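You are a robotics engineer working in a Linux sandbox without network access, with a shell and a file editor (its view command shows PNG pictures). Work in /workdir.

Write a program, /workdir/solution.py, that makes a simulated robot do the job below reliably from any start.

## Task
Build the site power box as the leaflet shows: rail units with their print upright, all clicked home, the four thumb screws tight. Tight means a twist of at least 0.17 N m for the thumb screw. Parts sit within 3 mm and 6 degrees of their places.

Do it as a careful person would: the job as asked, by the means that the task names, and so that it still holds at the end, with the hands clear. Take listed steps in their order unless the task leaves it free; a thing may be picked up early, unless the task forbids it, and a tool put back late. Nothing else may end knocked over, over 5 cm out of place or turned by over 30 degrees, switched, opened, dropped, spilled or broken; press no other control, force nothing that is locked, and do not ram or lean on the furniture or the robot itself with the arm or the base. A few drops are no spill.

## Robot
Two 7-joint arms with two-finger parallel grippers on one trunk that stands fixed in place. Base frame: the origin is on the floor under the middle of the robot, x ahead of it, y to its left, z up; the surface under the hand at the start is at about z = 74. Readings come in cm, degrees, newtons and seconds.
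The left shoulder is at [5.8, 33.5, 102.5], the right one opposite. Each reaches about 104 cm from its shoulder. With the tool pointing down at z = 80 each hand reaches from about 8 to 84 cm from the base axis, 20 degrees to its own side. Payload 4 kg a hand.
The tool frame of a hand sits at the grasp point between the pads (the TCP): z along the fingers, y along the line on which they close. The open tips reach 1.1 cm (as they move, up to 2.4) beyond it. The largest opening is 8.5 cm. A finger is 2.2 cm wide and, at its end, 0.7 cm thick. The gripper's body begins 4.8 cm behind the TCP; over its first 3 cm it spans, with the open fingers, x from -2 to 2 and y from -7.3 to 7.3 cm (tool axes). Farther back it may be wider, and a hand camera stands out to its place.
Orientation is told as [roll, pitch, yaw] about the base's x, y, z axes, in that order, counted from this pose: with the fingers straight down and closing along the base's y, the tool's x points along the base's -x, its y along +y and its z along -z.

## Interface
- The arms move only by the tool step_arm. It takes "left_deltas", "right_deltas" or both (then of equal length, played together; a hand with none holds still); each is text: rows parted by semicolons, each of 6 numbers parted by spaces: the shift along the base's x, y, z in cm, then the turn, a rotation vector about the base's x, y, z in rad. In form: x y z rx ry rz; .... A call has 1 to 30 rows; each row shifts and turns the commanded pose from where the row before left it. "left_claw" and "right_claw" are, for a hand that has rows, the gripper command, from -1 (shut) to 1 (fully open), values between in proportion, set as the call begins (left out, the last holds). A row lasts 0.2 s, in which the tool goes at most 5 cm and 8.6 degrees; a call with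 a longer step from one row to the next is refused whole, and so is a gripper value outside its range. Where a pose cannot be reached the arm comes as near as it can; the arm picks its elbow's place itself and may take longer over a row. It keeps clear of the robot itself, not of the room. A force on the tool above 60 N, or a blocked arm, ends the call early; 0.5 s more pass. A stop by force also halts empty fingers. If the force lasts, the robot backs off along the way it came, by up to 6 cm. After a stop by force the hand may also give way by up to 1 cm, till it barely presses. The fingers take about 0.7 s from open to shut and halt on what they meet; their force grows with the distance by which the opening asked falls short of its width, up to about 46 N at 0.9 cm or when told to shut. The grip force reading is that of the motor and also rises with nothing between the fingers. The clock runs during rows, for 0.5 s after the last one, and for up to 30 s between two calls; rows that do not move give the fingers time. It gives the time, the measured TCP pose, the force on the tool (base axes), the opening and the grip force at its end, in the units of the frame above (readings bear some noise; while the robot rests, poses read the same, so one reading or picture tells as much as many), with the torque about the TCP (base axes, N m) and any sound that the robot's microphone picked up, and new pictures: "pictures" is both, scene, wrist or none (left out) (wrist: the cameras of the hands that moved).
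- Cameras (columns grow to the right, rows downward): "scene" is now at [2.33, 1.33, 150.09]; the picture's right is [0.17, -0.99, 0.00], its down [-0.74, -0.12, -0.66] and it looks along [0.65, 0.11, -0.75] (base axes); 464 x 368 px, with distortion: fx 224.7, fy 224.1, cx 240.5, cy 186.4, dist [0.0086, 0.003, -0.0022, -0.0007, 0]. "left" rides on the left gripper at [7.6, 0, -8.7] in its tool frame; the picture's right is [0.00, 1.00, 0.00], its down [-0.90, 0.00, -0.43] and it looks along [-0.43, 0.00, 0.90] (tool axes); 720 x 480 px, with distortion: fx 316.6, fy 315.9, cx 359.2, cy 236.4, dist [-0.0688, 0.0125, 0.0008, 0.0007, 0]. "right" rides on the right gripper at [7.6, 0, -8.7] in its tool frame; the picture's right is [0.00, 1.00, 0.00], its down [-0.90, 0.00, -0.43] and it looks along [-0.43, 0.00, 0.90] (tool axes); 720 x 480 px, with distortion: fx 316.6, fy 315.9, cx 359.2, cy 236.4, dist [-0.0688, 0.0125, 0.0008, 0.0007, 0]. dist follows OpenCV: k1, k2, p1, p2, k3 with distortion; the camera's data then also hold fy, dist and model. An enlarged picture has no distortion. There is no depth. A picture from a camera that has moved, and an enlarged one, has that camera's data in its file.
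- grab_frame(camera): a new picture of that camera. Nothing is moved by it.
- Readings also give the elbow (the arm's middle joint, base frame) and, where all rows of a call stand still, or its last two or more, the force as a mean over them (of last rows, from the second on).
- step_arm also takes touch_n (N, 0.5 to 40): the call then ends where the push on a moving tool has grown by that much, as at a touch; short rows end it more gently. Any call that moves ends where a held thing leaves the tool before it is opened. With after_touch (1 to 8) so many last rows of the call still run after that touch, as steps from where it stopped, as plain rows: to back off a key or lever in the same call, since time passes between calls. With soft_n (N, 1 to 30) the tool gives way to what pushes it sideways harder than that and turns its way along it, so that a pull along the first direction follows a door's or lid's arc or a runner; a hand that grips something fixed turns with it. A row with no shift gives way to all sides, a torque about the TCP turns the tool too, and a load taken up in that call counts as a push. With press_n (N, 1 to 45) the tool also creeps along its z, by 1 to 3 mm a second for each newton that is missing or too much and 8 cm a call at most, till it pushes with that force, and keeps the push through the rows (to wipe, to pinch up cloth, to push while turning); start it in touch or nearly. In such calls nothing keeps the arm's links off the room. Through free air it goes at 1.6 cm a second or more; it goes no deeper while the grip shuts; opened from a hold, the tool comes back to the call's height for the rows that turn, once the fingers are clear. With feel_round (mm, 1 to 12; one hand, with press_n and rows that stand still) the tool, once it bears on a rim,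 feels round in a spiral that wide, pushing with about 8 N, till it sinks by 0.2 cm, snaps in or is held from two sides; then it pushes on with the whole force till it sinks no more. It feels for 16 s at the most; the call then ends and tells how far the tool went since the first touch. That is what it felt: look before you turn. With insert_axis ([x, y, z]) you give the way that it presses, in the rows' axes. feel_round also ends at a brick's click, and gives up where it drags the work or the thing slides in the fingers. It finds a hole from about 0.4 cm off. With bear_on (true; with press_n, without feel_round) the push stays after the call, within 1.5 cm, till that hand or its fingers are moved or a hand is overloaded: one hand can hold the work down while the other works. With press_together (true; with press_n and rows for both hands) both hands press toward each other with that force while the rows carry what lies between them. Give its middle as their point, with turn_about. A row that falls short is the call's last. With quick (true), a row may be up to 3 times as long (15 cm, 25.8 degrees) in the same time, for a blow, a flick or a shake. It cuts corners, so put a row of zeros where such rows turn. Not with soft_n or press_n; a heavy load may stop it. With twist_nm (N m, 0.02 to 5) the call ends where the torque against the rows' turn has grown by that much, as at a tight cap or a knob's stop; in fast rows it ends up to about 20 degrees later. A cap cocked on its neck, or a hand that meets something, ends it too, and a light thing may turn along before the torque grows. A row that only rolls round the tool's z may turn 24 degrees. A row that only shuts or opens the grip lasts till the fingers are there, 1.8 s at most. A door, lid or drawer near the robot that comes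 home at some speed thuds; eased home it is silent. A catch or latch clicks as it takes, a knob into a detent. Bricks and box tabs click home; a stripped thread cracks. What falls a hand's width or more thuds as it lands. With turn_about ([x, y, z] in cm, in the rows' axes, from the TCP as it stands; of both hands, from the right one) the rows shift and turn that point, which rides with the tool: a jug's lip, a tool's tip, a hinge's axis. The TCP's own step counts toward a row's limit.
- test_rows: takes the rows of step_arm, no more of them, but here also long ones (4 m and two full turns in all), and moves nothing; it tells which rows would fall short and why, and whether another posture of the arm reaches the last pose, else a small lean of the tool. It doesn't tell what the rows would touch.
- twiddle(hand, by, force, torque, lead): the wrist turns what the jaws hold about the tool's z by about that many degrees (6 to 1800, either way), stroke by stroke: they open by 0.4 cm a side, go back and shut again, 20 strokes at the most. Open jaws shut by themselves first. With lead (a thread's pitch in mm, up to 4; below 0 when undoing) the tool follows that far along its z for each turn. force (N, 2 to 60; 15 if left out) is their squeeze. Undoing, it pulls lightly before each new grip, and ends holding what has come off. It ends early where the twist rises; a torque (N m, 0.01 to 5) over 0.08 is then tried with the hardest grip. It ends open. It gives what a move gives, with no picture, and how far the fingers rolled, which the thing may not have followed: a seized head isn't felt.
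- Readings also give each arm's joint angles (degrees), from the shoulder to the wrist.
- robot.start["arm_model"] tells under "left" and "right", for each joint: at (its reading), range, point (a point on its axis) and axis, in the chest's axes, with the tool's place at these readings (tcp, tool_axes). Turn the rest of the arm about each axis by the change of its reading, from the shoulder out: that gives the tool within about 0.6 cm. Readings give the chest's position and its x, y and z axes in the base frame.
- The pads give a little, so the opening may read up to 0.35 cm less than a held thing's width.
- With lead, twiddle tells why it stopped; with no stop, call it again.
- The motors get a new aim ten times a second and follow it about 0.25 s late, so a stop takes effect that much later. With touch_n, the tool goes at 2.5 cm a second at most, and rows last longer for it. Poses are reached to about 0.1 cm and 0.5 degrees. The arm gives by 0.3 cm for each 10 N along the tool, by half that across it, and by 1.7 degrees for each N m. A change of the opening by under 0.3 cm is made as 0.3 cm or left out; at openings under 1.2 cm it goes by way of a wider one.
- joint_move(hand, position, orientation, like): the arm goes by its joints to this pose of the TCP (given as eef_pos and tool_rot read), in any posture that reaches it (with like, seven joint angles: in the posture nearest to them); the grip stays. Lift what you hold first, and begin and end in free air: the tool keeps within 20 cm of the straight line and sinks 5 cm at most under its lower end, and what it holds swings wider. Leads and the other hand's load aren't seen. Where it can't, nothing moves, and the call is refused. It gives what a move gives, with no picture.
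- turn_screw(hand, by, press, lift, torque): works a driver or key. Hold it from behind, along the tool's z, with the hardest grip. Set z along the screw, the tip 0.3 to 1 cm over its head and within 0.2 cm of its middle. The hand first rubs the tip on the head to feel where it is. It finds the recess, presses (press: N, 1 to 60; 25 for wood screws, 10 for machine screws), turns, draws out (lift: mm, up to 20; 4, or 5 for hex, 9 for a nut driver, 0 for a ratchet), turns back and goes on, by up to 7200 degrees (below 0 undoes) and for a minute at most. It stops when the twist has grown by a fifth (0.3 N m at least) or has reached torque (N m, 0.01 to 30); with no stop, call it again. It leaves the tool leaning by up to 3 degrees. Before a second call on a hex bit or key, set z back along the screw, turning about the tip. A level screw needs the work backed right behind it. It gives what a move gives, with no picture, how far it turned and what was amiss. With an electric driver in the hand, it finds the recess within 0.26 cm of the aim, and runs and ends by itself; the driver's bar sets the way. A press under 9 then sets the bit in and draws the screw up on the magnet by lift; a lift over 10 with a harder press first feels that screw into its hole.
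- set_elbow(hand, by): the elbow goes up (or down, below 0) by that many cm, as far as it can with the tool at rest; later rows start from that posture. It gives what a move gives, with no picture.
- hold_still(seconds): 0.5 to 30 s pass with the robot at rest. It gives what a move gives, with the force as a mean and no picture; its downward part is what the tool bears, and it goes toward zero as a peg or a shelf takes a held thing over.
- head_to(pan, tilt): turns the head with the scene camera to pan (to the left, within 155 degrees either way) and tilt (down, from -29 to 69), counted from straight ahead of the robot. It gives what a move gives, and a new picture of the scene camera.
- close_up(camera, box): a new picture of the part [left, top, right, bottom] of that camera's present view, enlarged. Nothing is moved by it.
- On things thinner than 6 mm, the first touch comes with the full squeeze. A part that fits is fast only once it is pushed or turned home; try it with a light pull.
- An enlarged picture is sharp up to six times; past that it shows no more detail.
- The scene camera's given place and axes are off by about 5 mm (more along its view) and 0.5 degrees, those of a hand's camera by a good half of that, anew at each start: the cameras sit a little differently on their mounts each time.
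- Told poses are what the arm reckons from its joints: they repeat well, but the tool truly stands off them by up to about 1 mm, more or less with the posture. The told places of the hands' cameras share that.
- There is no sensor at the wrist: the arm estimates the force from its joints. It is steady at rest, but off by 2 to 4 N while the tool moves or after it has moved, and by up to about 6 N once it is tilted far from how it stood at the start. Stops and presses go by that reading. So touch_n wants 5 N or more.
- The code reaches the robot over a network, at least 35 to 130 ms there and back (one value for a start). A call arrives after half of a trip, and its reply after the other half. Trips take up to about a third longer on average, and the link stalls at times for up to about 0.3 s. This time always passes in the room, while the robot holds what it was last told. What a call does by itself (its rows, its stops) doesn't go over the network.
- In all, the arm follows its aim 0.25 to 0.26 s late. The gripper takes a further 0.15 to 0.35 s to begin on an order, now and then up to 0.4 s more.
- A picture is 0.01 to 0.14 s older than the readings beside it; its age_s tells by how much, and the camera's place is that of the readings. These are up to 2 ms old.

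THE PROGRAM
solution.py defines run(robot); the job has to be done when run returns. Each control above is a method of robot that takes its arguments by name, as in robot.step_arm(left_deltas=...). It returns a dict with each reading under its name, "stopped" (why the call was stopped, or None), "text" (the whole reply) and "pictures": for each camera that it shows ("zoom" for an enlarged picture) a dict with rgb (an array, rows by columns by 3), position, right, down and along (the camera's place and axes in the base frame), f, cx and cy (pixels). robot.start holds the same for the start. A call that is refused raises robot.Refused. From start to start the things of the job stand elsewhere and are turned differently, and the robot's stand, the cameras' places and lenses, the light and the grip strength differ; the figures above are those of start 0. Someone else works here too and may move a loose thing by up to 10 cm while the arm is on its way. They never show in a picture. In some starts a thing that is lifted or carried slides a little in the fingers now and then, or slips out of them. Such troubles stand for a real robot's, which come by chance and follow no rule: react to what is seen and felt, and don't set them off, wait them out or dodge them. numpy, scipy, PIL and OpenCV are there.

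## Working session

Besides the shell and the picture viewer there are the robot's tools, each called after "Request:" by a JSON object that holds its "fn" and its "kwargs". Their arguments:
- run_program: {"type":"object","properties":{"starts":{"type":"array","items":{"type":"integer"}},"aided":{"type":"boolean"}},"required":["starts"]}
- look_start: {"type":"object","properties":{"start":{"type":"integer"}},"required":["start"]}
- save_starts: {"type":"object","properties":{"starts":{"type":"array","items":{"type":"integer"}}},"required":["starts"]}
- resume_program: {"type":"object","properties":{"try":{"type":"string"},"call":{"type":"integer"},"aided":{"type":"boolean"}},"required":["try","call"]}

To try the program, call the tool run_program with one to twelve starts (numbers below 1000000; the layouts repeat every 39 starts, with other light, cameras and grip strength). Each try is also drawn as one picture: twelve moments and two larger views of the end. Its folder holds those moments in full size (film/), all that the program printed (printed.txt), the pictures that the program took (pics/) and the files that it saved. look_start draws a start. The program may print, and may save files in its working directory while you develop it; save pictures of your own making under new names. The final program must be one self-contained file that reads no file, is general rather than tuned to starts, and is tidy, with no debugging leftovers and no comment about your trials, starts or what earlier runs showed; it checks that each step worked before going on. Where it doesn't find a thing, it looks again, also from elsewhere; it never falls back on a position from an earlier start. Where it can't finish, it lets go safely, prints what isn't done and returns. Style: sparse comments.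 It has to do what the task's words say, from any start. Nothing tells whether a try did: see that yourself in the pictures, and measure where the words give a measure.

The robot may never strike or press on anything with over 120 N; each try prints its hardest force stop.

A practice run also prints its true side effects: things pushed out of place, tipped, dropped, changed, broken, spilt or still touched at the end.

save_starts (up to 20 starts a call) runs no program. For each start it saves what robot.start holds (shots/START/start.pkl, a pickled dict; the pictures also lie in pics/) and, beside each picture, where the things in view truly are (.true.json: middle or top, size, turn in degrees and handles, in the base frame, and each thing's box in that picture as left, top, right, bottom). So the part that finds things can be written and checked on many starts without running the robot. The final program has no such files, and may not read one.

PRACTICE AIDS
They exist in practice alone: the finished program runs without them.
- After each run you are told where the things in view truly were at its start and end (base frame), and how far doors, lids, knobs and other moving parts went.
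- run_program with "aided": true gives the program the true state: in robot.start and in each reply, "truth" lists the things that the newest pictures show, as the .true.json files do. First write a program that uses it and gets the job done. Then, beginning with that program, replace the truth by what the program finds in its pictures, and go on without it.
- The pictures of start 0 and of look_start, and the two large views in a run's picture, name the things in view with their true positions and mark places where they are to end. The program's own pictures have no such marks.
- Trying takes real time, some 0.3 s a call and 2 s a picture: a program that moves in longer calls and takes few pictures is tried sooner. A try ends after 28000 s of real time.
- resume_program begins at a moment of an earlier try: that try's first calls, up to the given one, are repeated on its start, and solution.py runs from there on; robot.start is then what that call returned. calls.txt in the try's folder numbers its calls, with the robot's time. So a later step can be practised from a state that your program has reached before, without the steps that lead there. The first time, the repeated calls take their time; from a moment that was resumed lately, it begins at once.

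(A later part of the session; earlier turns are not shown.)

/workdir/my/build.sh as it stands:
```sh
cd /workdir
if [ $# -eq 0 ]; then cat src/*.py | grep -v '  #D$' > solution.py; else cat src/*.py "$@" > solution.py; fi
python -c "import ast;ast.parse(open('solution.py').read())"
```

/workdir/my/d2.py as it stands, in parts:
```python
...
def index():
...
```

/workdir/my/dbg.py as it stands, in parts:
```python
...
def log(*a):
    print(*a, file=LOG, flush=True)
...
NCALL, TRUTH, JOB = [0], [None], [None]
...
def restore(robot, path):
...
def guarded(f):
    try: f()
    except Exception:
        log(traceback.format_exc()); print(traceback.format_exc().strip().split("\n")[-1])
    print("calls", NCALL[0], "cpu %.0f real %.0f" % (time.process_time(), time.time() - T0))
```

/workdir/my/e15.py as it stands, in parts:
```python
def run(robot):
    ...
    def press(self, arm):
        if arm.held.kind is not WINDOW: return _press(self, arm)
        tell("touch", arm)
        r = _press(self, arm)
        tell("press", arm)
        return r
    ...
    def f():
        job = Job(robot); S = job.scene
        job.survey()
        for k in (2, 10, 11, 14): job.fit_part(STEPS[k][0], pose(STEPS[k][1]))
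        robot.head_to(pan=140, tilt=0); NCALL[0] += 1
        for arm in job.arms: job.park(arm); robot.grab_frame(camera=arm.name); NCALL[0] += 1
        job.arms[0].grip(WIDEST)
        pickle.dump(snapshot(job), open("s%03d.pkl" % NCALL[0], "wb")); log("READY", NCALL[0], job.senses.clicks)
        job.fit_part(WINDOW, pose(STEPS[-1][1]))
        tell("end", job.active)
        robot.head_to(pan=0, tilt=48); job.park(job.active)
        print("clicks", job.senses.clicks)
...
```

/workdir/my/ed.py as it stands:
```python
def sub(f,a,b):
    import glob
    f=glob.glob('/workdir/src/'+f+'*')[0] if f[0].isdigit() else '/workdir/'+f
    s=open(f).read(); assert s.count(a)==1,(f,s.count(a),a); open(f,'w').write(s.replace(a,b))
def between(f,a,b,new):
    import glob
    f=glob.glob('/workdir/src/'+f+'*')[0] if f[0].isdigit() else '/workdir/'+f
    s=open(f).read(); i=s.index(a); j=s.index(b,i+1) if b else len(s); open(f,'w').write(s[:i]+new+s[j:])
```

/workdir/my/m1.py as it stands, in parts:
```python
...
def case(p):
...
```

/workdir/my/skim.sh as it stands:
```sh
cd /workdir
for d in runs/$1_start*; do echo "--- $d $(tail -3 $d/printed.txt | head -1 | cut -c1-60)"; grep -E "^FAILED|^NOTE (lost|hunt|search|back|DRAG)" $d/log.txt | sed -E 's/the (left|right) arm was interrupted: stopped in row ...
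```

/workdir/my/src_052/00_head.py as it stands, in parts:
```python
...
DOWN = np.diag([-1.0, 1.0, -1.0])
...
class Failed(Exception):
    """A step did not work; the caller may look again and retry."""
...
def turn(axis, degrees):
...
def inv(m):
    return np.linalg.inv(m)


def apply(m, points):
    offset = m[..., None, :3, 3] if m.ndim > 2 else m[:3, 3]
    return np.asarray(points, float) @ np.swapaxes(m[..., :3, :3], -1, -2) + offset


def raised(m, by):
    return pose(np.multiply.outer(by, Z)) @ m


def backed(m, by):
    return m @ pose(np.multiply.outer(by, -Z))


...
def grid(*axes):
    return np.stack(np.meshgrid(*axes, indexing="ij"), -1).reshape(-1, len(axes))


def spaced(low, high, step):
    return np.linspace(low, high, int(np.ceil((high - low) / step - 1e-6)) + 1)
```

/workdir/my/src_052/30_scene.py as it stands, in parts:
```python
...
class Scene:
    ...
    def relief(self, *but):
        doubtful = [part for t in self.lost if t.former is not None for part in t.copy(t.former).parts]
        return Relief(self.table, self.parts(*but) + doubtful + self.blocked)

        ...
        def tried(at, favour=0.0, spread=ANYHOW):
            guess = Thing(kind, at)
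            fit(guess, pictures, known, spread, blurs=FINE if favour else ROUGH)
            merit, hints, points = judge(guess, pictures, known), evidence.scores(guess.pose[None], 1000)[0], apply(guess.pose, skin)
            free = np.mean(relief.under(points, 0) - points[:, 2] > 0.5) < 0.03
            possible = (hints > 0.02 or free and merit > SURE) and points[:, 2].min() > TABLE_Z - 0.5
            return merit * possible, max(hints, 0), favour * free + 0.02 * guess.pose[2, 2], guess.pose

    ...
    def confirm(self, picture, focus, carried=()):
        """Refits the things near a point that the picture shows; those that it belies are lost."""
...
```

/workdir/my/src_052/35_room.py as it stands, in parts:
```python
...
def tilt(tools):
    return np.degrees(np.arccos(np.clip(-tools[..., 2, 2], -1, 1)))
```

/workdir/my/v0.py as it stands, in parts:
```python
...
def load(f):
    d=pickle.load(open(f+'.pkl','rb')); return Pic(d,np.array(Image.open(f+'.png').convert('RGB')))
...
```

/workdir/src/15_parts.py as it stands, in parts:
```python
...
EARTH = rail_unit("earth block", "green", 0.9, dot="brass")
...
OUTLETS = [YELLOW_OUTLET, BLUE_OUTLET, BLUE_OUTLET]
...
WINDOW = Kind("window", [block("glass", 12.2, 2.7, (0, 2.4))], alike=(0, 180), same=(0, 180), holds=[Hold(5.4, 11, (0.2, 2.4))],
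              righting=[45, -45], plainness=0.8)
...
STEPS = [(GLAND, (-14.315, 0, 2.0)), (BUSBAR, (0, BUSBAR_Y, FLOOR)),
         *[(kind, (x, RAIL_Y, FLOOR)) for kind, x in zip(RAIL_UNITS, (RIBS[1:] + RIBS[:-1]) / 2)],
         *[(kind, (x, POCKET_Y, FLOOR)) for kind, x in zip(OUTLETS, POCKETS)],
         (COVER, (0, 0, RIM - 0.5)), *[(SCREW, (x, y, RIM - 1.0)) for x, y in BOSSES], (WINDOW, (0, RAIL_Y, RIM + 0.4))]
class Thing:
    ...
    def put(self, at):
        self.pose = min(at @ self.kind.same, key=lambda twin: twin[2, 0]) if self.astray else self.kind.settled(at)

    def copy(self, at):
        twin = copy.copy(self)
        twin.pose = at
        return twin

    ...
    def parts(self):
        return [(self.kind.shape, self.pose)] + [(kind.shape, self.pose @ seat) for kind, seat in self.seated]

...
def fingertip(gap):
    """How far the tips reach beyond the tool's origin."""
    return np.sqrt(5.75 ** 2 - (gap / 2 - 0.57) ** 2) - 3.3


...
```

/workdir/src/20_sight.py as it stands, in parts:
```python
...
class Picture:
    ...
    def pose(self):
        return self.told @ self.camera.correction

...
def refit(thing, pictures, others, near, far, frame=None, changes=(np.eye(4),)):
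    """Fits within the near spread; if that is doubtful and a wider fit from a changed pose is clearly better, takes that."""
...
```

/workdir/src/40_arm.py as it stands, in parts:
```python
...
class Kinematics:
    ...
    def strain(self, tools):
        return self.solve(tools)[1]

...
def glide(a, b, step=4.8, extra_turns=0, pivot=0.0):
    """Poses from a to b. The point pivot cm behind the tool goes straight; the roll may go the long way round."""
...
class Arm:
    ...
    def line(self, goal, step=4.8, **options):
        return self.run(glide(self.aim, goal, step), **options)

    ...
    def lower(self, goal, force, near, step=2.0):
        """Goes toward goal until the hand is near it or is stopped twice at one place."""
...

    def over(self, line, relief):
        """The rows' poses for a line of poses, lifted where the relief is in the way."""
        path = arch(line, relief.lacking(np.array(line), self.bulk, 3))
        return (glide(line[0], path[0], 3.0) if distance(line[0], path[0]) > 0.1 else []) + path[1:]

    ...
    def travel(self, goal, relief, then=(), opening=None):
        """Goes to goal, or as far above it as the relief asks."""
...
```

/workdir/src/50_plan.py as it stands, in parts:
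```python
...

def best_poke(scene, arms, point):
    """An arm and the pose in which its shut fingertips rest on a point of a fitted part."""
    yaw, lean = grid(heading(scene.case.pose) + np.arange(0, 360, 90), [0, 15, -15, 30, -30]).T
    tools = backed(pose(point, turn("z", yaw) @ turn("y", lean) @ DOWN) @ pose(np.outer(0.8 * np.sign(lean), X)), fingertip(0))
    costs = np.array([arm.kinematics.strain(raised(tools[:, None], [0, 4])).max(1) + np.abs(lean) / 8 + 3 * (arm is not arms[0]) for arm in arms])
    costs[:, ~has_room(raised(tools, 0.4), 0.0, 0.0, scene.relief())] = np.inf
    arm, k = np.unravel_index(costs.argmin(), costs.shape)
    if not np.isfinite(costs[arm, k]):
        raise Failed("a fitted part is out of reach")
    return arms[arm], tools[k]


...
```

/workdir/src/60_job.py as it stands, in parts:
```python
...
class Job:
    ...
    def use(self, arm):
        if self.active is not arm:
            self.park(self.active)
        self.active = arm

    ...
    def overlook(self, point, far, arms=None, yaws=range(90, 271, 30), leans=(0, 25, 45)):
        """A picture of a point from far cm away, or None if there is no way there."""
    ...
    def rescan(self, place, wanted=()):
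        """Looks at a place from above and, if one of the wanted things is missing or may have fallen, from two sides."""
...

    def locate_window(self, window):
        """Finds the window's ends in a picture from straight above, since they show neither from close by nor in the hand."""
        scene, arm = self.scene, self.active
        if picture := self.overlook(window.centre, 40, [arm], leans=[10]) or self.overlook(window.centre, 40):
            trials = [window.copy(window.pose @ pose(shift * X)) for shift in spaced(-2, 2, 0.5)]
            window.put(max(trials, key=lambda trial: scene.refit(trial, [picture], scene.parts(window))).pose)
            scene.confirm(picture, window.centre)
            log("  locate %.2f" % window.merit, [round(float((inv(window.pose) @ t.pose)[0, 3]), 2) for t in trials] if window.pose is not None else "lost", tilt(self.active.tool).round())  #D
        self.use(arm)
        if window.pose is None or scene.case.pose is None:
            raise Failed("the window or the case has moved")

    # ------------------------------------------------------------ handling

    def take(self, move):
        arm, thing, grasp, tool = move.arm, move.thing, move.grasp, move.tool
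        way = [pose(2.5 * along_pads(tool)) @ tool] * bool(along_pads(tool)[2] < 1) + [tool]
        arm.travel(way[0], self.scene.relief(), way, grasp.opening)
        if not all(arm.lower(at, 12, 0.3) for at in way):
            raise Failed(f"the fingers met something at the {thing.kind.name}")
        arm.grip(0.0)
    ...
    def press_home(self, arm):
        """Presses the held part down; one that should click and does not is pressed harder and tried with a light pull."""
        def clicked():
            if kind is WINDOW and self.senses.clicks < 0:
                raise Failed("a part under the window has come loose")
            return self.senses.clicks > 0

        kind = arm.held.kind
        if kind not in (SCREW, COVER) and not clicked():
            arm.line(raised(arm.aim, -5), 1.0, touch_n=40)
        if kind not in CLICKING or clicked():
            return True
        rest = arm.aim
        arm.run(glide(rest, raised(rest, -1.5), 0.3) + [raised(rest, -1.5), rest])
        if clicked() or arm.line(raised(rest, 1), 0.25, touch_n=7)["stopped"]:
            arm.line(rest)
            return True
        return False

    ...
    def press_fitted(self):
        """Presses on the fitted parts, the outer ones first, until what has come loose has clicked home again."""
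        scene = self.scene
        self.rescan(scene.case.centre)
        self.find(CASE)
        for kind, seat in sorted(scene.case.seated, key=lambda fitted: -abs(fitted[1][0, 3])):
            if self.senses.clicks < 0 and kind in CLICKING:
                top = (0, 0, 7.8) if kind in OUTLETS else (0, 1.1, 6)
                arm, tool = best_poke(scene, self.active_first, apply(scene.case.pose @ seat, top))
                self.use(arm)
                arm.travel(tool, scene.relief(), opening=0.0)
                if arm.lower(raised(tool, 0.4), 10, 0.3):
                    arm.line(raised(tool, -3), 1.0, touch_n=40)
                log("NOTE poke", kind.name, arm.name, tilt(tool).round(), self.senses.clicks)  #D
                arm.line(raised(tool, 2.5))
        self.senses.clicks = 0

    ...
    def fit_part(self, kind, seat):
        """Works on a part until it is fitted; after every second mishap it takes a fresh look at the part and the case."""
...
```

```bash
cd /workdir && grep -B3 "snap" runs/054_start467/log.txt | cut -c1-130 | head -20; cat > /tmp/e.py <<'E'
from ed import *
sub('40','''    def over(self, line, relief):''','''    def press(self):
        self.line(raised(self.aim, -5), 1.0, touch_n=40)

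    def press_harder(self):
        deep = raised(self.aim, -1.5)
        self.run(glide(self.aim, deep, 0.3) + [deep, self.aim])

    def over(self, line, relief):''')
sub('60','''            arm.line(raised(arm.aim, -5), 1.0, touch_n=40)
''','''            arm.press()
''')
sub('60','''        arm.run(glide(rest, raised(rest, -1.5), 0.3) + [raised(rest, -1.5), rest])
''','''        arm.press_harder()
''')
sub('60','''                    arm.line(raised(tool, -3), 1.0, touch_n=40)
''','''                    arm.press()
                    if self.senses.clicks < 0:
                        arm.press_harder()
''')
sub('60','''            window.put(max(trials, key=lambda trial: scene.refit(trial, [picture], scene.parts(window))).pose)
            scene.confirm(picture, window.centre)
''','''            window.put(max(trials, key=lambda trial: scene.refit(trial, [picture], scene.parts(window))).pose)
            scene.confirm(picture, window.centre)
''')
between('60','    def locate_window','    # ------------------------------------------------------------ handling','''    def locate_window(self, window):
        """Finds the window's ends in a picture from straight above, since they show neither from close by nor in the hand."""
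        scene, arm, close = self.scene, self.active, window.pose
        if picture := self.overlook(window.centre, 40, [arm], leans=[10]) or self.overlook(window.centre, 40):
            trials = [window.copy(close @ pose(shift * X)) for shift in spaced(-1.5, 1.5, 0.5)]
            window.put(max(trials, key=lambda trial: scene.refit(trial, [picture], scene.parts(window))).pose)
            scene.confirm(picture, window.centre)
            log("  locate %.2f" % window.merit, tilt(self.active.tool).round())  #D
        self.use(arm)
        if window.pose is None or scene.case.pose is None or abs((shift := (inv(close) @ window.pose)[:3, 3])[1]) > 0.8:
            raise Failed("the window or the case has moved")
        window.pose = close @ pose(shift * X)

''')
E
PYTHONPATH=/workdir/my python /tmp/e.py
python - <<'E'
s=open('/workdir/my/e15.py').read()
a=s.index("        job = Job(robot); S"); b=s.index("        job.fit_part(WINDOW")
s=s[:a]+'''        job = restore(robot, "/workdir/runs/054_start467/s169.pkl"); job.senses.clicks = -1; tried.append(1)
'''+s[b:]
open('/workdir/my/e16.py','w').write(s)
E
bash my/build.sh my/dbg.py my/e16.py; ls runs/054_start467/s*.pkl
```

```text
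#62 148s step_ Rdeltas=1 | [74.08  3.83 88.54] t29 F[-0.  0. -3.] g4.50  
#63 152s step_ Rdeltas=5 touch_n=10 | [74.2   3.93 81.95] t29 F[-1.  0.  0.] g4.50 STOP  5 : touch 
  proud 0.08
#64 154s step_ Rdeltas=5 touch_n=40 | [74.14  3.88 81.55] t30 F[ 0.  1. -3.] g4.50 STOP  5 : touch heard: snap
--
#87 191s step_ Rdeltas=1 | [ 74.15 -15.94  88.36] t15 F[-0. -0. -2.] g4.50  
#88 195s step_ Rdeltas=5 touch_n=10 | [ 74.16 -15.91  81.64] t15 F[-1.  1. -0.] g4.50 STOP  5 : touch 
  proud -0.04
#89 197s step_ Rdeltas=5 touch_n=40 | [ 74.14 -15.97  81.49] t15 F[-4. -0.  3.] g4.50 STOP  4 : touch heard: snap
--
#113 249s step_ Ldeltas=1 | [64.77  2.64 89.  ] t1 F[ 1. -1. -1.] g4.31  
#114 253s step_ Ldeltas=5 touch_n=10 | [64.79  2.6  82.36] t1 F[ 1. -0. -2.] g4.31 STOP  5 : touch 
  proud 0.08
#115 255s step_ Ldeltas=5 touch_n=40 | [64.7   2.62 82.16] t1 F[-2.  1.  0.] g4.31 STOP  4 : touch heard: snap
--
#198 396s step_ Ldeltas=4 touch_n=10 | [74.32 -4.31 83.28] t30 F[-2. -1. -1.] g5.39 STOP  4 : touch 
  proud 0.25
EXP touch true off [-0.27  0.1   0.3 ] yaw 0.0 tilt 1 [79.9, 82.7] | err w [-0.01  0.08 -0.05] c [-0.27  0.14] clicks 0
#200 399s step_ Ldeltas=5 touch_n=40 | [74.3  -4.52 82.57] t32 F[-6.  2.  2.] g5.39 STOP  5 : touch heard: snap
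runs/054_start467/s026.pkl
runs/054_start467/s040.pkl
runs/054_start467/s053.pkl
runs/054_start467/s066.pkl
runs/054_start467/s078.pkl
runs/054_start467/s091.pkl
runs/054_start467/s103.pkl
runs/054_start467/s117.pkl
runs/054_start467/s135.pkl
runs/054_start467/s169.pkl
runs/054_start467/s184.pkl
```

Request:
{"fn": "resume_program", "kwargs": {"try": "054_start467", "call": 169, "aided": true}}

```text
start 467: the program ran to its end; ended at 416 s after 40 calls; force stops 0; side effects: none; picture: runs/055_start467/film.png
truly, at the start (base frame, cm): power box case middle [70.0, -5.0, 76.7], turned -90.0 degrees; copper busbar middle [46.7, -4.5, 75.4], turned 94.0 degrees; cable gland middle [48.6, 33.4, 75.7], turned 5.0 degrees; power box cover middle [77.3, 29.3, 76.2], turned -95.0 degrees; main switch middle [76.5, -53.0, 75.8], turned -26.0 degrees; earth leakage trip middle [66.1, -60.1, 75.8], turned 8.0 degrees; surge arrester middle [93.5, -35.2, 74.9], turned 23.0 degrees; supply lamp middle [57.5, -28.2, 74.9], turned 171.0 degrees; circuit breaker middle [77.3, -35.4, 74.9], turned -152.0 degrees; circuit breaker middle [68.9, -25.5, 74.9], turned 149.0 degrees; circuit breaker middle [65.9, -40.6, 74.9], turned -90.0 degrees; neutral block middle [55.2, -58.0, 74.9], turned -160.0 degrees; earth block middle [45.7, -53.3, 74.9], turned 178.0 degrees; yellow site outlet middle [49.1, -21.0, 76.6], turned 95.0 degrees; blue site outlet middle [48.9, -32.0, 76.6], turned 83.0 degrees; blue site outlet middle [52.0, -43.6, 76.6], turned 23.0 degrees
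truly, at the end (base frame, cm): power box case middle [70.0, -4.9, 76.7], turned -90.0 degrees; copper busbar middle [46.7, -4.5, 75.4], turned 94.0 degrees; cable gland middle [48.6, 33.4, 75.7], turned 5.0 degrees; power box cover middle [70.1, -4.9, 81.0], turned -90.0 degrees; main switch middle [74.2, 4.8, 78.0], turned -90.0 degrees; earth leakage trip middle [66.1, -60.1, 75.8], turned 8.0 degrees; surge arrester middle [93.5, -35.2, 74.9], turned 23.0 degrees; supply lamp middle [57.5, -28.2, 74.9], turned 171.0 degrees; circuit breaker middle [77.3, -35.4, 74.9], turned -152.0 degrees; circuit breaker middle [68.9, -25.5, 74.9], turned 149.0 degrees; circuit breaker middle [65.9, -40.6, 74.9], turned -90.0 degrees; neutral block middle [55.2, -58.0, 74.9], turned -160.0 degrees; earth block middle [74.3, -15.5, 77.7], turned -90.0 degrees; yellow site outlet middle [64.6, 2.7, 78.5], turned -90.0 degrees; blue site outlet middle [48.9, -32.0, 76.6], turned 83.0 degrees; blue site outlet middle [52.0, -43.6, 76.6], turned 23.0 degrees
clicks 0
calls 208 cpu 6 real 303
```

```bash
cd /workdir && cut -c1-170 runs/055_start467/log.txt | head -30; python - <<'E'
import pickle,glob
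for f in sorted(glob.glob('/workdir/runs/054_start467/p1[3-9]*.pkl')):
    d=pickle.load(open(f,'rb'))
    for q in d['truth'] or []:
        if 'earth block' in q['name']: print(f[-8:],{k:v for k,v in q.items() if k not in('name','box','boxes')})
E
```

```text
== window at call 169 cpu 0 real 223
#170 338s step_ Ldeltas=6 Lclaw=1.0 | [70.05 17.07 97.44] t45 F[-2. -0.  0.] g8.53  
#172 343s step_ Ldeltas=14 Lclaw=1.0 | [ 35.9   48.05 105.02] t0 F[ 1. -1. -1.] g8.53  
#173 347s step_ Rdeltas=13 Rclaw=-1.0 | [ 75.37 -15.51  85.41] t15 F[-1. -0. -1.] g0.00  
#174 348s step_ Rdeltas=1 touch_n=10 | [ 75.43 -15.33  83.48] t15 F[ 0. -0.  0.] g0.00  
#175 350s step_ Rdeltas=5 touch_n=40 | [ 75.74 -15.03  83.19] t16 F[-0. -0.  2.] g0.00 STOP  5 : touch 
#176 352s step_ Rdeltas=7 | [ 75.69 -15.07  83.2 ] t16 F[-0.  0.  2.] g0.00  
NOTE poke earth block right 15.0 -1
#177 353s step_ Rdeltas=1 | [ 75.6  -15.11  85.47] t16 F[-0.  0. -1.] g0.00  
#178 359s step_ Rdeltas=25 Rclaw=-1.0 | [74.96  5.24 85.93] t29 F[-0. -0. -1.] g0.00  
#179 361s step_ Rdeltas=2 touch_n=10 | [74.6   4.79 83.53] t30 F[-0. -0.  0.] g0.00  
#180 363s step_ Rdeltas=5 touch_n=40 | [74.58  4.94 83.12] t30 F[-2. -1.  2.] g0.00 STOP  5 : touch 
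#181 365s step_ Rdeltas=7 | [74.65  4.93 83.1 ] t30 F[-0.  1.  1.] g0.00  
NOTE poke main switch right 30.0 -1
#182 366s step_ Rdeltas=1 | [74.58  4.84 85.32] t30 F[-1.  0. -1.] g0.00  
#183 370s step_ Rdeltas=15 Rclaw=-1.0 | [64.48  2.78 86.74] t0 F[ 1.  2. -2.] g0.00  
#184 371s step_ Rdeltas=1 touch_n=10 | [64.49  2.8  85.19] t0 F[ 0.  1. -1.] g0.00  
#185 373s step_ Rdeltas=5 touch_n=40 | [64.42  2.79 84.7 ] t0 F[-1.  1.  2.] g0.00 STOP  5 : touch 
#186 375s step_ Rdeltas=7 | [64.43  2.8  84.69] t0 F[-0.  1.  2.] g0.00  
NOTE poke yellow outlet right 0.0 -1
#187 376s step_ Rdeltas=1 | [64.37  2.79 87.1 ] t0 F[ 0.  0. -3.] g0.00  
== window at call 187 cpu 3 real 264
#188 381s step_ Rdeltas=16 Rclaw=1.0 | [ 36.1  -47.93 104.83] t0 F[ 0. -1. -2.] g8.53  
#189 384s step_ Ldeltas=14 Lclaw=1.0 | [72.09 26.9  84.77] t30 F[-1. -1. -1.] g8.53  
  look v190 odd [] window 0.94 d0.26o 
#191 387s step_ Ldeltas=6 Lclaw=1.0 | [ 69.26  30.43 105.35] t10 F[-0. -1. -2.] g8.53  
  locate 0.88 10.0
TAKE window left  cost 9.6 w5.4 tilt 30/30 [72.05 25.38 74.  ] t0 h90  -> seat
#194 389s step_ Ldeltas=7 Lclaw=0.4 | [72.09 25.65 80.61] t30 F[-1. -1.  0.] g5.92  
#195 391s step_ Ldeltas=2 touch_n=12 | [72.05 25.61 77.15] t30 F[ 0. -1. -0.] g5.92  
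p146.pkl {'centre': [74.2, -15.6, 77.6], 'size': [1.8, 8.0, 6.0], 'yaw': -90.0, 'tilt': 0, 'foot_top_z': [74.6, 80.6]}
p154.pkl {'centre': [74.3, -15.5, 77.7], 'size': [1.8, 8.0, 6.0], 'yaw': -90.0, 'tilt': 0, 'foot_top_z': [74.7, 80.7]}
p159.pkl {'centre': [74.3, -15.5, 77.7], 'size': [1.8, 8.0, 6.0], 'yaw': -90.0, 'tilt': 0, 'foot_top_z': [74.7, 80.7]}
p165.pkl {'centre': [74.3, -15.5, 77.7], 'size': [1.8, 8.0, 6.0], 'yaw': -90.0, 'tilt': 0, 'foot_top_z': [74.7, 80.7]}
p171.pkl {'centre': [74.3, -15.5, 77.7], 'size': [1.8, 8.0, 6.0], 'yaw': -90.0, 'tilt': 0, 'foot_top_z': [74.7, 80.7]}
p187.pkl {'centre': [74.3, -15.5, 77.7], 'size': [1.8, 8.0, 6.0], 'yaw': -90.0, 'tilt': 0, 'foot_top_z': [74.7, 80.7]}
p189.pkl {'centre': [74.3, -15.5, 77.7], 'size': [1.8, 8.0, 6.0], 'yaw': -90.0, 'tilt': 0, 'foot_top_z': [74.7, 80.7]}
p196.pkl {'centre': [74.3, -15.5, 77.7], 'size': [1.8, 8.0, 6.0], 'yaw': -90.0, 'tilt': 0, 'foot_top_z': [74.7, 80.7]}
```

```bash
cd /workdir && cat > my/e17.py <<'E'


def run(robot):
    def tell(tag, arm):
        T = robot.grab_frame(camera=arm.name).get("truth") or []; NCALL[0] += 1
        log("EXP", tag, [(q["centre"], q["tilt"], q["foot_top_z"]) for q in T if "earth block" in q["name"]], JOB[0].senses.clicks)
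    def f():
        job = restore(robot, "/workdir/runs/054_start467/s169.pkl"); job.senses.clicks = -1
        scene = job.scene
        job.rescan(scene.case.centre)
        seat = dict(scene.case.seated)[EARTH]
        for y in (0.6, 0.0, -0.5):
            arm, tool = best_poke(scene, job.active_first, apply(scene.case.pose @ seat, (0, y, 6)))
            log("EXP y", y, (inv(scene.case.pose @ seat) @ backed(tool, -fingertip(0))).round(2)[:3].tolist())
            job.use(arm)
            arm.travel(tool, scene.relief(), opening=0.0)
            arm.lower(raised(tool, 0.4), 10, 0.3)
            arm.line(raised(tool, -3), 1.0, touch_n=40); tell("mid", arm)
            arm.line(raised(tool, 0.4))
            arm.press(); tell("press", arm)
            arm.line(raised(tool, 2.5))
            if job.senses.clicks == 0: break
    guarded(f)
E
bash my/build.sh my/dbg.py my/e17.py
```

```text
(no output)
```

Request:
{"fn": "resume_program", "kwargs": {"try": "054_start467", "call": 169, "aided": true}}

```text
start 467: the program ran to its end; ended at 354 s after 11 calls; force stops 0; side effects: none; picture: runs/056_start467/film.png
truly, at the start (base frame, cm): power box case middle [70.0, -5.0, 76.7], turned -90.0 degrees; copper busbar middle [46.7, -4.5, 75.4], turned 94.0 degrees; cable gland middle [48.6, 33.4, 75.7], turned 5.0 degrees; power box cover middle [77.3, 29.3, 76.2], turned -95.0 degrees; main switch middle [76.5, -53.0, 75.8], turned -26.0 degrees; earth leakage trip middle [66.1, -60.1, 75.8], turned 8.0 degrees; surge arrester middle [93.5, -35.2, 74.9], turned 23.0 degrees; supply lamp middle [57.5, -28.2, 74.9], turned 171.0 degrees; circuit breaker middle [77.3, -35.4, 74.9], turned -152.0 degrees; circuit breaker middle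 [68.9, -25.5, 74.9], turned 149.0 degrees; circuit breaker middle [65.9, -40.6, 74.9], turned -90.0 degrees; neutral block middle [55.2, -58.0, 74.9], turned -160.0 degrees; earth block middle [45.7, -53.3, 74.9], turned 178.0 degrees; yellow site outlet middle [49.1, -21.0, 76.6], turned 95.0 degrees; blue site outlet middle [48.9, -32.0, 76.6], turned 83.0 degrees; blue site outlet middle [52.0, -43.6, 76.6], turned 23.0 degrees
truly, at the end (base frame, cm): power box case middle [70.0, -4.9, 76.7], turned -90.0 degrees; copper busbar middle [46.7, -4.5, 75.4], turned 94.0 degrees; power box cover middle [70.0, -4.8, 81.0], turned -90.0 degrees; main switch middle [74.2, 4.8, 78.0], turned -90.0 degrees; surge arrester middle [93.5, -35.2, 74.9], turned 23.0 degrees; supply lamp middle [57.5, -28.2, 74.9], turned 171.0 degrees; circuit breaker middle [77.3, -35.4, 74.9], turned -152.0 degrees; circuit breaker middle [68.9, -25.5, 74.9], turned 149.0 degrees; circuit breaker middle [65.9, -40.6, 74.9], turned -90.0 degrees; earth block middle [74.3, -15.5, 77.6], turned -90.0 degrees; yellow site outlet middle [64.6, 2.7, 78.5], turned -90.0 degrees; blue site outlet middle [48.9, -32.0, 76.6], turned 83.0 degrees; blue site outlet middle [52.0, -43.6, 76.6], turned 23.0 degrees; breaker window middle [72.1, 25.3, 75.2], turned 90.0 degrees; thumb screw middle [86.5, 0.4, 75.1], turned -132.0 degrees; thumb screw middle [87.5, -14.0, 75.1], turned -10.0 degrees
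calls 180 cpu 2 real 20
```

```bash
cd /workdir && cut -c1-170 runs/056_start467/log.txt | head -40
```

```text
#170 338s step_ Ldeltas=6 Lclaw=1.0 | [70.05 17.07 97.44] t45 F[-2. -0.  0.] g8.53  
EXP y 0.6 [[-0.0, 1.0, -0.0, 0.0], [0.97, 0.0, 0.26, 1.37], [0.26, 0.0, -0.97, 6.21]]
#172 343s step_ Ldeltas=14 Lclaw=1.0 | [ 35.93  48.02 104.98] t0 F[ 1. -1. -1.] g8.53  
#173 347s step_ Rdeltas=13 Rclaw=-1.0 | [ 74.87 -15.36  85.34] t15 F[-0. -0. -1.] g0.00  
#174 348s step_ Rdeltas=1 touch_n=10 | [ 74.87 -15.38  83.52] t15 F[-0. -0.  0.] g0.00  
#175 350s step_ Rdeltas=4 touch_n=40 | [ 75.01 -15.14  83.09] t16 F[-14.  -2.  35.] g0.00  heard: snap
EXP mid [([74.3, -15.4, 77.6], 1, [74.6, 80.6])] 0
#177 351s step_ Rdeltas=1 | [ 74.87 -15.35  83.56] t15 F[-0.  0. -1.] g0.00  
#178 353s step_ Rdeltas=5 touch_n=40 | [ 74.91 -15.38  83.09] t15 F[-2.  1.  2.] g0.00 STOP  4 : touch 
EXP press [([74.3, -15.5, 77.6], 0, [74.6, 80.6])] 0
#180 354s step_ Rdeltas=1 | [ 74.96 -15.41  85.57] t15 F[-0.  0.  0.] g0.00  
```

```bash
cd /workdir && cat > /tmp/e.py <<'E'
from ed import *
between('50','def best_poke','    costs[:, ~has_room','''def best_poke(scene, arms, top):
    """An arm and the pose in which its shut fingertips rest on a fitted part, as near to the middle of its top as a lever there allows."""
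    yaw, lean, aside = grid(range(0, 360, 90), [0, 15, -15, 30, -30], [0, 0.35, 0.7, 1.1]).T
    tips = top @ pose(np.outer(aside, Y), turn("z", yaw) @ turn("y", lean) @ DOWN) @ pose(np.outer(0.8 * np.sign(lean), X))
    tools, awkward = backed(tips, fingertip(0)), np.abs(lean) / 8 + 8 * aside ** 2
    costs = np.array([arm.kinematics.strain(raised(tools[:, None], [0, 4])).max(1) + awkward + 3 * (arm is not arms[0]) for arm in arms])
''')
sub('60','''                top = (0, 0, 7.8) if kind in OUTLETS else (0, 1.1, 6)
                arm, tool = best_poke(scene, self.active_first, apply(scene.case.pose @ seat, top))
''','''                arm, tool = best_poke(scene, self.active_first, raised(scene.case.pose @ seat, 7.8 if kind in OUTLETS else 6))
''')
E
PYTHONPATH=/workdir/my python /tmp/e.py
cat > my/e18.py <<'E'


def run(robot):
    def f():
        job = restore(robot, "/workdir/runs/RUN.pkl"); job.senses.clicks = -2
        job.fit_part(WINDOW, pose(STEPS[-1][1]))
    guarded(f)
E
sed 's#RUN#054_start467/s169#' my/e18.py > /tmp/e18.py; bash my/build.sh my/dbg.py /tmp/e18.py; ls runs/046_start473/s*.pkl | tail -3; grep "^== window" runs/04[567]*/log.txt | cut -c1-70
```

```text
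runs/046_start473/s916.pkl
runs/046_start473/s933.pkl
runs/046_start473/s998.pkl
runs/045_start460/log.txt:== window at call 1013 cpu 375 real 3628
runs/045_start461/log.txt:== window at call 1105 cpu 465 real 3993
runs/045_start461/log.txt:== window at call 1116 cpu 466 real 4011
runs/045_start462/log.txt:== window at call 1255 cpu 501 real 4274
runs/045_start462/log.txt:== window at call 1266 cpu 502 real 4293
runs/045_start464/log.txt:== window at call 1085 cpu 414 real 3924
runs/045_start464/log.txt:== window at call 1096 cpu 415 real 3947
runs/045_start464/log.txt:== window at call 1116 cpu 437 real 4022
runs/045_start464/log.txt:== window at call 1160 cpu 450 real 4171
runs/045_start465/log.txt:== window at call 1157 cpu 408 real 3806
runs/045_start465/log.txt:== window at call 1168 cpu 409 real 3827
runs/045_start467/log.txt:== window at call 1408 cpu 623 real 4707
runs/046_start468/log.txt:== window at call 950 cpu 233 real 2288
runs/046_start468/log.txt:== window at call 966 cpu 236 real 2318
runs/046_start469/log.txt:== window at call 946 cpu 300 real 2162
runs/046_start469/log.txt:== window at call 966 cpu 303 real 2190
runs/046_start470/log.txt:== window at call 817 cpu 239 real 2002
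runs/046_start470/log.txt:== window at call 831 cpu 240 real 2019
runs/046_start470/log.txt:== window at call 850 cpu 257 real 2066
runs/046_start471/log.txt:== window at call 981 cpu 334 real 2423
runs/046_start471/log.txt:== window at call 1001 cpu 336 real 2454
runs/046_start472/log.txt:== window at call 1240 cpu 444 real 2932
runs/046_start472/log.txt:== window at call 1251 cpu 445 real 2944
runs/046_start472/log.txt:== window at call 1281 cpu 475 real 3064
runs/046_start472/log.txt:== window at call 1300 cpu 503 real 3125
runs/046_start472/log.txt:== window at call 1312 cpu 509 real 3147
runs/046_start472/log.txt:== window at call 1320 cpu 516 real 3165
runs/046_start472/log.txt:== window at call 1340 cpu 531 real 3209
runs/046_start472/log.txt:== window at call 1358 cpu 547 real 3251
runs/046_start472/log.txt:== window at call 1374 cpu 558 real 3284
runs/046_start472/log.txt:== window at call 1386 cpu 564 real 3302
runs/046_start472/log.txt:== window at call 1398 cpu 570 real 3320
runs/046_start472/log.txt:== window at call 1410 cpu 576 real 3338
runs/046_start472/log.txt:== window at call 1422 cpu 582 real 3357
runs/046_start472/log.txt:== window at call 1434 cpu 588 real 3376
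runs/046_start472/log.txt:== window at call 1446 cpu 594 real 3395
runs/046_start472/log.txt:== window at call 1458 cpu 601 real 3413
runs/046_start472/log.txt:== window at call 1470 cpu 607 real 3431
runs/046_start472/log.txt:== window at call 1482 cpu 613 real 3450
runs/046_start473/log.txt:== window at call 998 cpu 307 real 2351
runs/046_start473/log.txt:== window at call 1009 cpu 308 real 2364
runs/046_start473/log.txt:== window at call 1028 cpu 330 real 2418
runs/047_start474/log.txt:== window at call 928 cpu 387 real 2393
runs/047_start474/log.txt:== window at call 939 cpu 388 real 2412
runs/047_start474/log.txt:== window at call 953 cpu 406 real 2460
runs/047_start475/log.txt:== window at call 1173 cpu 634 real 3339
runs/047_start476/log.txt:== window at call 1206 cpu 526 real 3166
runs/047_start477/log.txt:== window at call 1033 cpu 485 real 2880
runs/047_start478/log.txt:== window at call 1041 cpu 447 real 2662
runs/047_start478/log.txt:== window at call 1053 cpu 448 real 2685
runs/047_start478/log.txt:== window at call 1068 cpu 468 real 2744
runs/047_start479/log.txt:== window at call 904 cpu 326 real 2366
runs/047_start479/log.txt:== window at call 915 cpu 327 real 2386
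```

Request:
{"fn": "resume_program", "kwargs": {"try": "054_start467", "call": 169}}

```text
start 467: the program ran to its end; ended at 405 s after 34 calls; force stops 0; side effects: none; picture: runs/057_start467/film.png
truly, at the start (base frame, cm): power box case middle [70.0, -5.0, 76.7], turned -90.0 degrees; copper busbar middle [46.7, -4.5, 75.4], turned 94.0 degrees; cable gland middle [48.6, 33.4, 75.7], turned 5.0 degrees; power box cover middle [77.3, 29.3, 76.2], turned -95.0 degrees; main switch middle [76.5, -53.0, 75.8], turned -26.0 degrees; earth leakage trip middle [66.1, -60.1, 75.8], turned 8.0 degrees; surge arrester middle [93.5, -35.2, 74.9], turned 23.0 degrees; supply lamp middle [57.5, -28.2, 74.9], turned 171.0 degrees; circuit breaker middle [77.3, -35.4, 74.9], turned -152.0 degrees; circuit breaker middle [68.9, -25.5, 74.9], turned 149.0 degrees; circuit breaker middle [65.9, -40.6, 74.9], turned -90.0 degrees; neutral block middle [55.2, -58.0, 74.9], turned -160.0 degrees; earth block middle [45.7, -53.3, 74.9], turned 178.0 degrees; yellow site outlet middle [49.1, -21.0, 76.6], turned 95.0 degrees; blue site outlet middle [48.9, -32.0, 76.6], turned 83.0 degrees; blue site outlet middle [52.0, -43.6, 76.6], turned 23.0 degrees
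truly, at the end (base frame, cm): power box case middle [70.0, -4.9, 76.7], turned -90.0 degrees; copper busbar middle [46.7, -4.5, 75.4], turned 94.0 degrees; power box cover middle [70.1, -4.8, 81.0], turned -90.0 degrees; earth leakage trip middle [66.1, -60.1, 75.8], turned 8.0 degrees; surge arrester middle [93.5, -35.2, 74.9], turned 23.0 degrees; supply lamp middle [57.5, -28.2, 74.9], turned 171.0 degrees; circuit breaker middle [77.3, -35.4, 74.9], turned -152.0 degrees; circuit breaker middle [68.9, -25.5, 74.9], turned 149.0 degrees; circuit breaker middle [65.9, -40.6, 74.9], turned -90.0 degrees; neutral block middle [55.2, -58.0, 74.9], turned -160.0 degrees; earth block middle [74.3, -15.5, 77.6], turned -90.0 degrees; yellow site outlet middle [64.6, 2.7, 78.5], turned -90.0 degrees; blue site outlet middle [48.9, -32.0, 76.6], turned 83.0 degrees; blue site outlet middle [52.0, -43.6, 76.6], turned 23.0 degrees; breaker window middle [74.3, -4.8, 81.0], turned 90.0 degrees; thumb screw middle [86.5, 0.4, 75.1], turned -132.0 degrees
calls 203 cpu 6 real 88
```

```bash
cd /workdir && cut -c1-150 runs/057_start467/log.txt | head -24
```

```text
== window at call 169 cpu 0 real 0
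#170 338s step_ Ldeltas=6 Lclaw=1.0 | [70.05 17.07 97.44] t45 F[-2. -0.  0.] g8.53  
#172 343s step_ Ldeltas=14 Lclaw=1.0 | [ 35.9   48.02 104.98] t0 F[ 1. -1. -1.] g8.53  
#173 346s step_ Rdeltas=13 Rclaw=-1.0 | [ 74.29 -15.35  85.28] t15 F[-0. -0. -0.] g0.00  
#174 348s step_ Rdeltas=1 touch_n=10 | [ 74.3  -15.47  83.56] t15 F[-0.  0. -0.] g0.00  
#175 350s step_ Rdeltas=5 touch_n=40 | [ 74.35 -15.41  83.1 ] t15 F[-1. -1.  2.] g0.00 STOP  5 : touch heard: snap
#176 352s step_ Rdeltas=7 | [ 74.34 -15.41  83.1 ] t15 F[ 1. -1.  1.] g0.00  
NOTE poke earth block right 15.0 -1
#177 353s step_ Rdeltas=1 | [ 74.29 -15.4   85.52] t15 F[-0.  1. -0.] g0.00  
#178 356s step_ Rdeltas=14 Rclaw=1.0 | [ 35.96 -48.   104.92] t0 F[ 0.  1. -2.] g8.53  
#179 360s step_ Ldeltas=14 Lclaw=-1.0 | [74.61  4.8  86.02] t15 F[ 0. -2. -1.] g0.00  
#180 362s step_ Ldeltas=2 touch_n=10 | [74.61  4.91 83.49] t15 F[ 1. -2.  0.] g0.00  
#181 364s step_ Ldeltas=5 touch_n=40 | [74.59  4.95 83.22] t15 F[-1. -1.  3.] g0.00 STOP  4 : touch 
#182 366s step_ Ldeltas=7 | [74.6   4.94 83.21] t15 F[ 0. -2.  2.] g0.00  
NOTE poke main switch left 15.0 -1
#183 367s step_ Ldeltas=1 | [74.61  4.94 85.59] t15 F[-0. -2. -1.] g0.00  
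#184 370s step_ Ldeltas=14 Lclaw=-1.0 | [64.54  2.78 86.73] t0 F[-1. -1. -1.] g0.00  
#185 371s step_ Ldeltas=1 touch_n=10 | [64.45  2.83 85.19] t0 F[-0. -0. -1.] g0.00  
#186 374s step_ Ldeltas=5 touch_n=40 | [64.5   2.79 84.82] t0 F[-1.  0.  1.] g0.00 STOP  4 : touch 
#187 376s step_ Ldeltas=7 | [64.47  2.8  84.82] t0 F[ 0. -1.  1.] g0.00  
NOTE poke yellow outlet left 0.0 -1
#188 376s step_ Ldeltas=1 | [64.44  2.75 87.22] t0 F[-0. -2. -0.] g0.00  
== window at call 188 cpu 3 real 47
#189 379s step_ Ldeltas=8 Lclaw=1.0 | [72.02 26.96 84.74] t30 F[-2. -0. -2.] g8.53  
```

```bash
cd /workdir && grep -h -A3 "STOP.*held thing left" runs/04[5-7]*/log.txt runs/05[34]*/log.txt | grep "^#" | sed 's/step_ //; s/|.*F\[[^]]*\]//; s/the held thing left.*/LEFT/' | awk '/LEFT/{printf "\n"} {printf "%s || ", $0}' | cut -c1-170 | head -70
```

```text
#364 780s Rdeltas=14  g0.16 STOP  6 : LEFT || #365 781s Rdeltas=2  g0.00   || 
#390 834s Rdeltas=27  g3.39 STOP  23 : LEFT || #391 837s Rdeltas=6 touch_n=10  g0.00 STOP  5 : touch  || #392 838s Rdeltas=3 touch_n=10  g0.00 STOP  1 : touch  || 
#672 1482s Rdeltas=22  g0.00 STOP  13 : LEFT || #673 1483s Rdeltas=2  g0.00   || 
#122 220s Ldeltas=5  g1.20 STOP  5 : LEFT || #123 221s Ldeltas=3 touch_n=10  g1.20 STOP  1 : touch  || #124 222s Ldeltas=3 touch_n=10  g1.20 STOP  1 : touch  || #125 224s
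#1262 2763s Ldeltas=23  g1.24 STOP  7 : LEFT || #1263 2767s Ldeltas=5 touch_n=10  g0.00 STOP  5 : touch  || #1264 2768s Ldeltas=2 touch_n=10  g0.00 STOP  1 : touch  || 
#383 831s Ldeltas=11  g0.00 STOP  4 : LEFT || #384 832s Ldeltas=2  g0.00   || 
#467 1030s Ldeltas=7  g0.00 STOP  6 : LEFT || #468 1032s Ldeltas=2  g0.00   || 
#100 236s Ldeltas=1 Lclaw=-1.0  g0.00 STOP  1 : LEFT || #101 237s Ldeltas=1 Lclaw=-0.1  g3.89   || #102 238s Ldeltas=1  g3.89   || 
#58 155s Rdeltas=13  g0.00 STOP  1 : LEFT || #59 156s Rdeltas=2  g0.00   || 
#188 402s Rdeltas=14  g2.93 STOP  6 : LEFT || #189 403s Rdeltas=4 touch_n=10  g0.00 STOP  2 : touch  || #190 405s Rdeltas=3 touch_n=10  g0.00 STOP  1 : touch  || 
#549 1194s Ldeltas=5  g3.38 STOP  5 : LEFT || #550 1199s Ldeltas=8 touch_n=10  g0.00 STOP  6 : touch heard: pop || #551 1201s Ldeltas=3 touch_n=10  g0.00 STOP  1 : touch 
#656 1441s Rdeltas=17  g0.00 STOP  6 : LEFT || #657 1442s Rdeltas=2  g0.00   || 
#1318 2925s Rdeltas=2  g0.57 STOP  2 : LEFT || #1319 2927s Rdeltas=2  g0.00   || #1320 2928s Rdeltas=2  g0.00   || 
#138 348s Ldeltas=5  g0.93 STOP  1 : LEFT || #139 349s Ldeltas=6 touch_n=10  g0.93 STOP  1 : touch  || #140 350s Ldeltas=6 touch_n=10  g0.93 STOP  1 : touch  || 
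#155 384s Ldeltas=2  g3.07 STOP  2 : LEFT || #156 385s Ldeltas=6 touch_n=10  g2.15 STOP  1 : touch  || #157 386s Ldeltas=6 touch_n=10  g2.11 STOP  1 : touch  || 
#497 1144s Ldeltas=9  g0.00 STOP  6 : LEFT || #498 1145s Ldeltas=2  g0.00   || 
#535 1270s joint position=[58.0, 35.0, 101.0] orientation=[-0.15, 55.09, -119.25] like=[27.0, 29.4, 0.0, 101.2, 63.1, 66.7, -124.2]  g0.52 STOP stopped : LEFT || #536 127
#860 2043s Ldeltas=30  g0.00 STOP  21 : LEFT || #861 2044s Ldeltas=2  g0.00   || 
#86 190s Ldeltas=25  g0.00 STOP  4 : LEFT || #87 191s Ldeltas=2  g0.00   || 
#386 842s Rdeltas=2  g3.46 STOP  2 : LEFT || #387 844s Rdeltas=5 touch_n=10  g0.86 STOP  1 : touch  || #388 845s Rdeltas=5 touch_n=10  g0.86 STOP  1 : touch  || 
#428 917s Rdeltas=14  g2.41 STOP  5 : LEFT || #429 922s Rdeltas=7 touch_n=10  g0.00 STOP  5 : touch  || #430 923s Rdeltas=3 touch_n=10  g0.00 STOP  1 : touch  || 
#1066 2320s Rdeltas=1 Rclaw=-1.0  g0.00 STOP  1 : LEFT || #1067 2322s Rdeltas=1 Rclaw=0.73  g7.42   || #1068 2322s Rdeltas=1  g7.42   || 
#38 95s Rdeltas=19  g0.00 STOP  4 : LEFT || #39 96s Rdeltas=2  g0.00   || 
#146 289s Ldeltas=26  g0.00 STOP  5 : LEFT || #147 290s Ldeltas=2  g0.00   || 
#59 137s Ldeltas=10  g0.59 STOP  6 : LEFT || #60 143s Ldeltas=8 touch_n=10  g0.00 STOP  7 : touch  || #61 144s Ldeltas=2 touch_n=10  g0.00 STOP  1 : touch  || 
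#51 117s Ldeltas=19  g1.48 STOP  1 : LEFT || #52 118s Ldeltas=5 touch_n=10  g0.00 STOP  1 : touch  || #53 120s Ldeltas=5 touch_n=10  g0.00 STOP  1 : touch  || 
#74 164s Ldeltas=19  g0.76 STOP  10 : LEFT || #75 168s Ldeltas=8 touch_n=10  g0.00 STOP  5 : touch  || #76 171s Ldeltas=4 touch_n=10  g0.00 STOP  4 : touch  || 
#126 286s Ldeltas=14  g2.70 STOP  4 : LEFT || #127 289s Ldeltas=7 touch_n=10  g0.00 STOP  5 : touch  || #128 290s Ldeltas=4 touch_n=10  g0.00 STOP  1 : touch  || 
```

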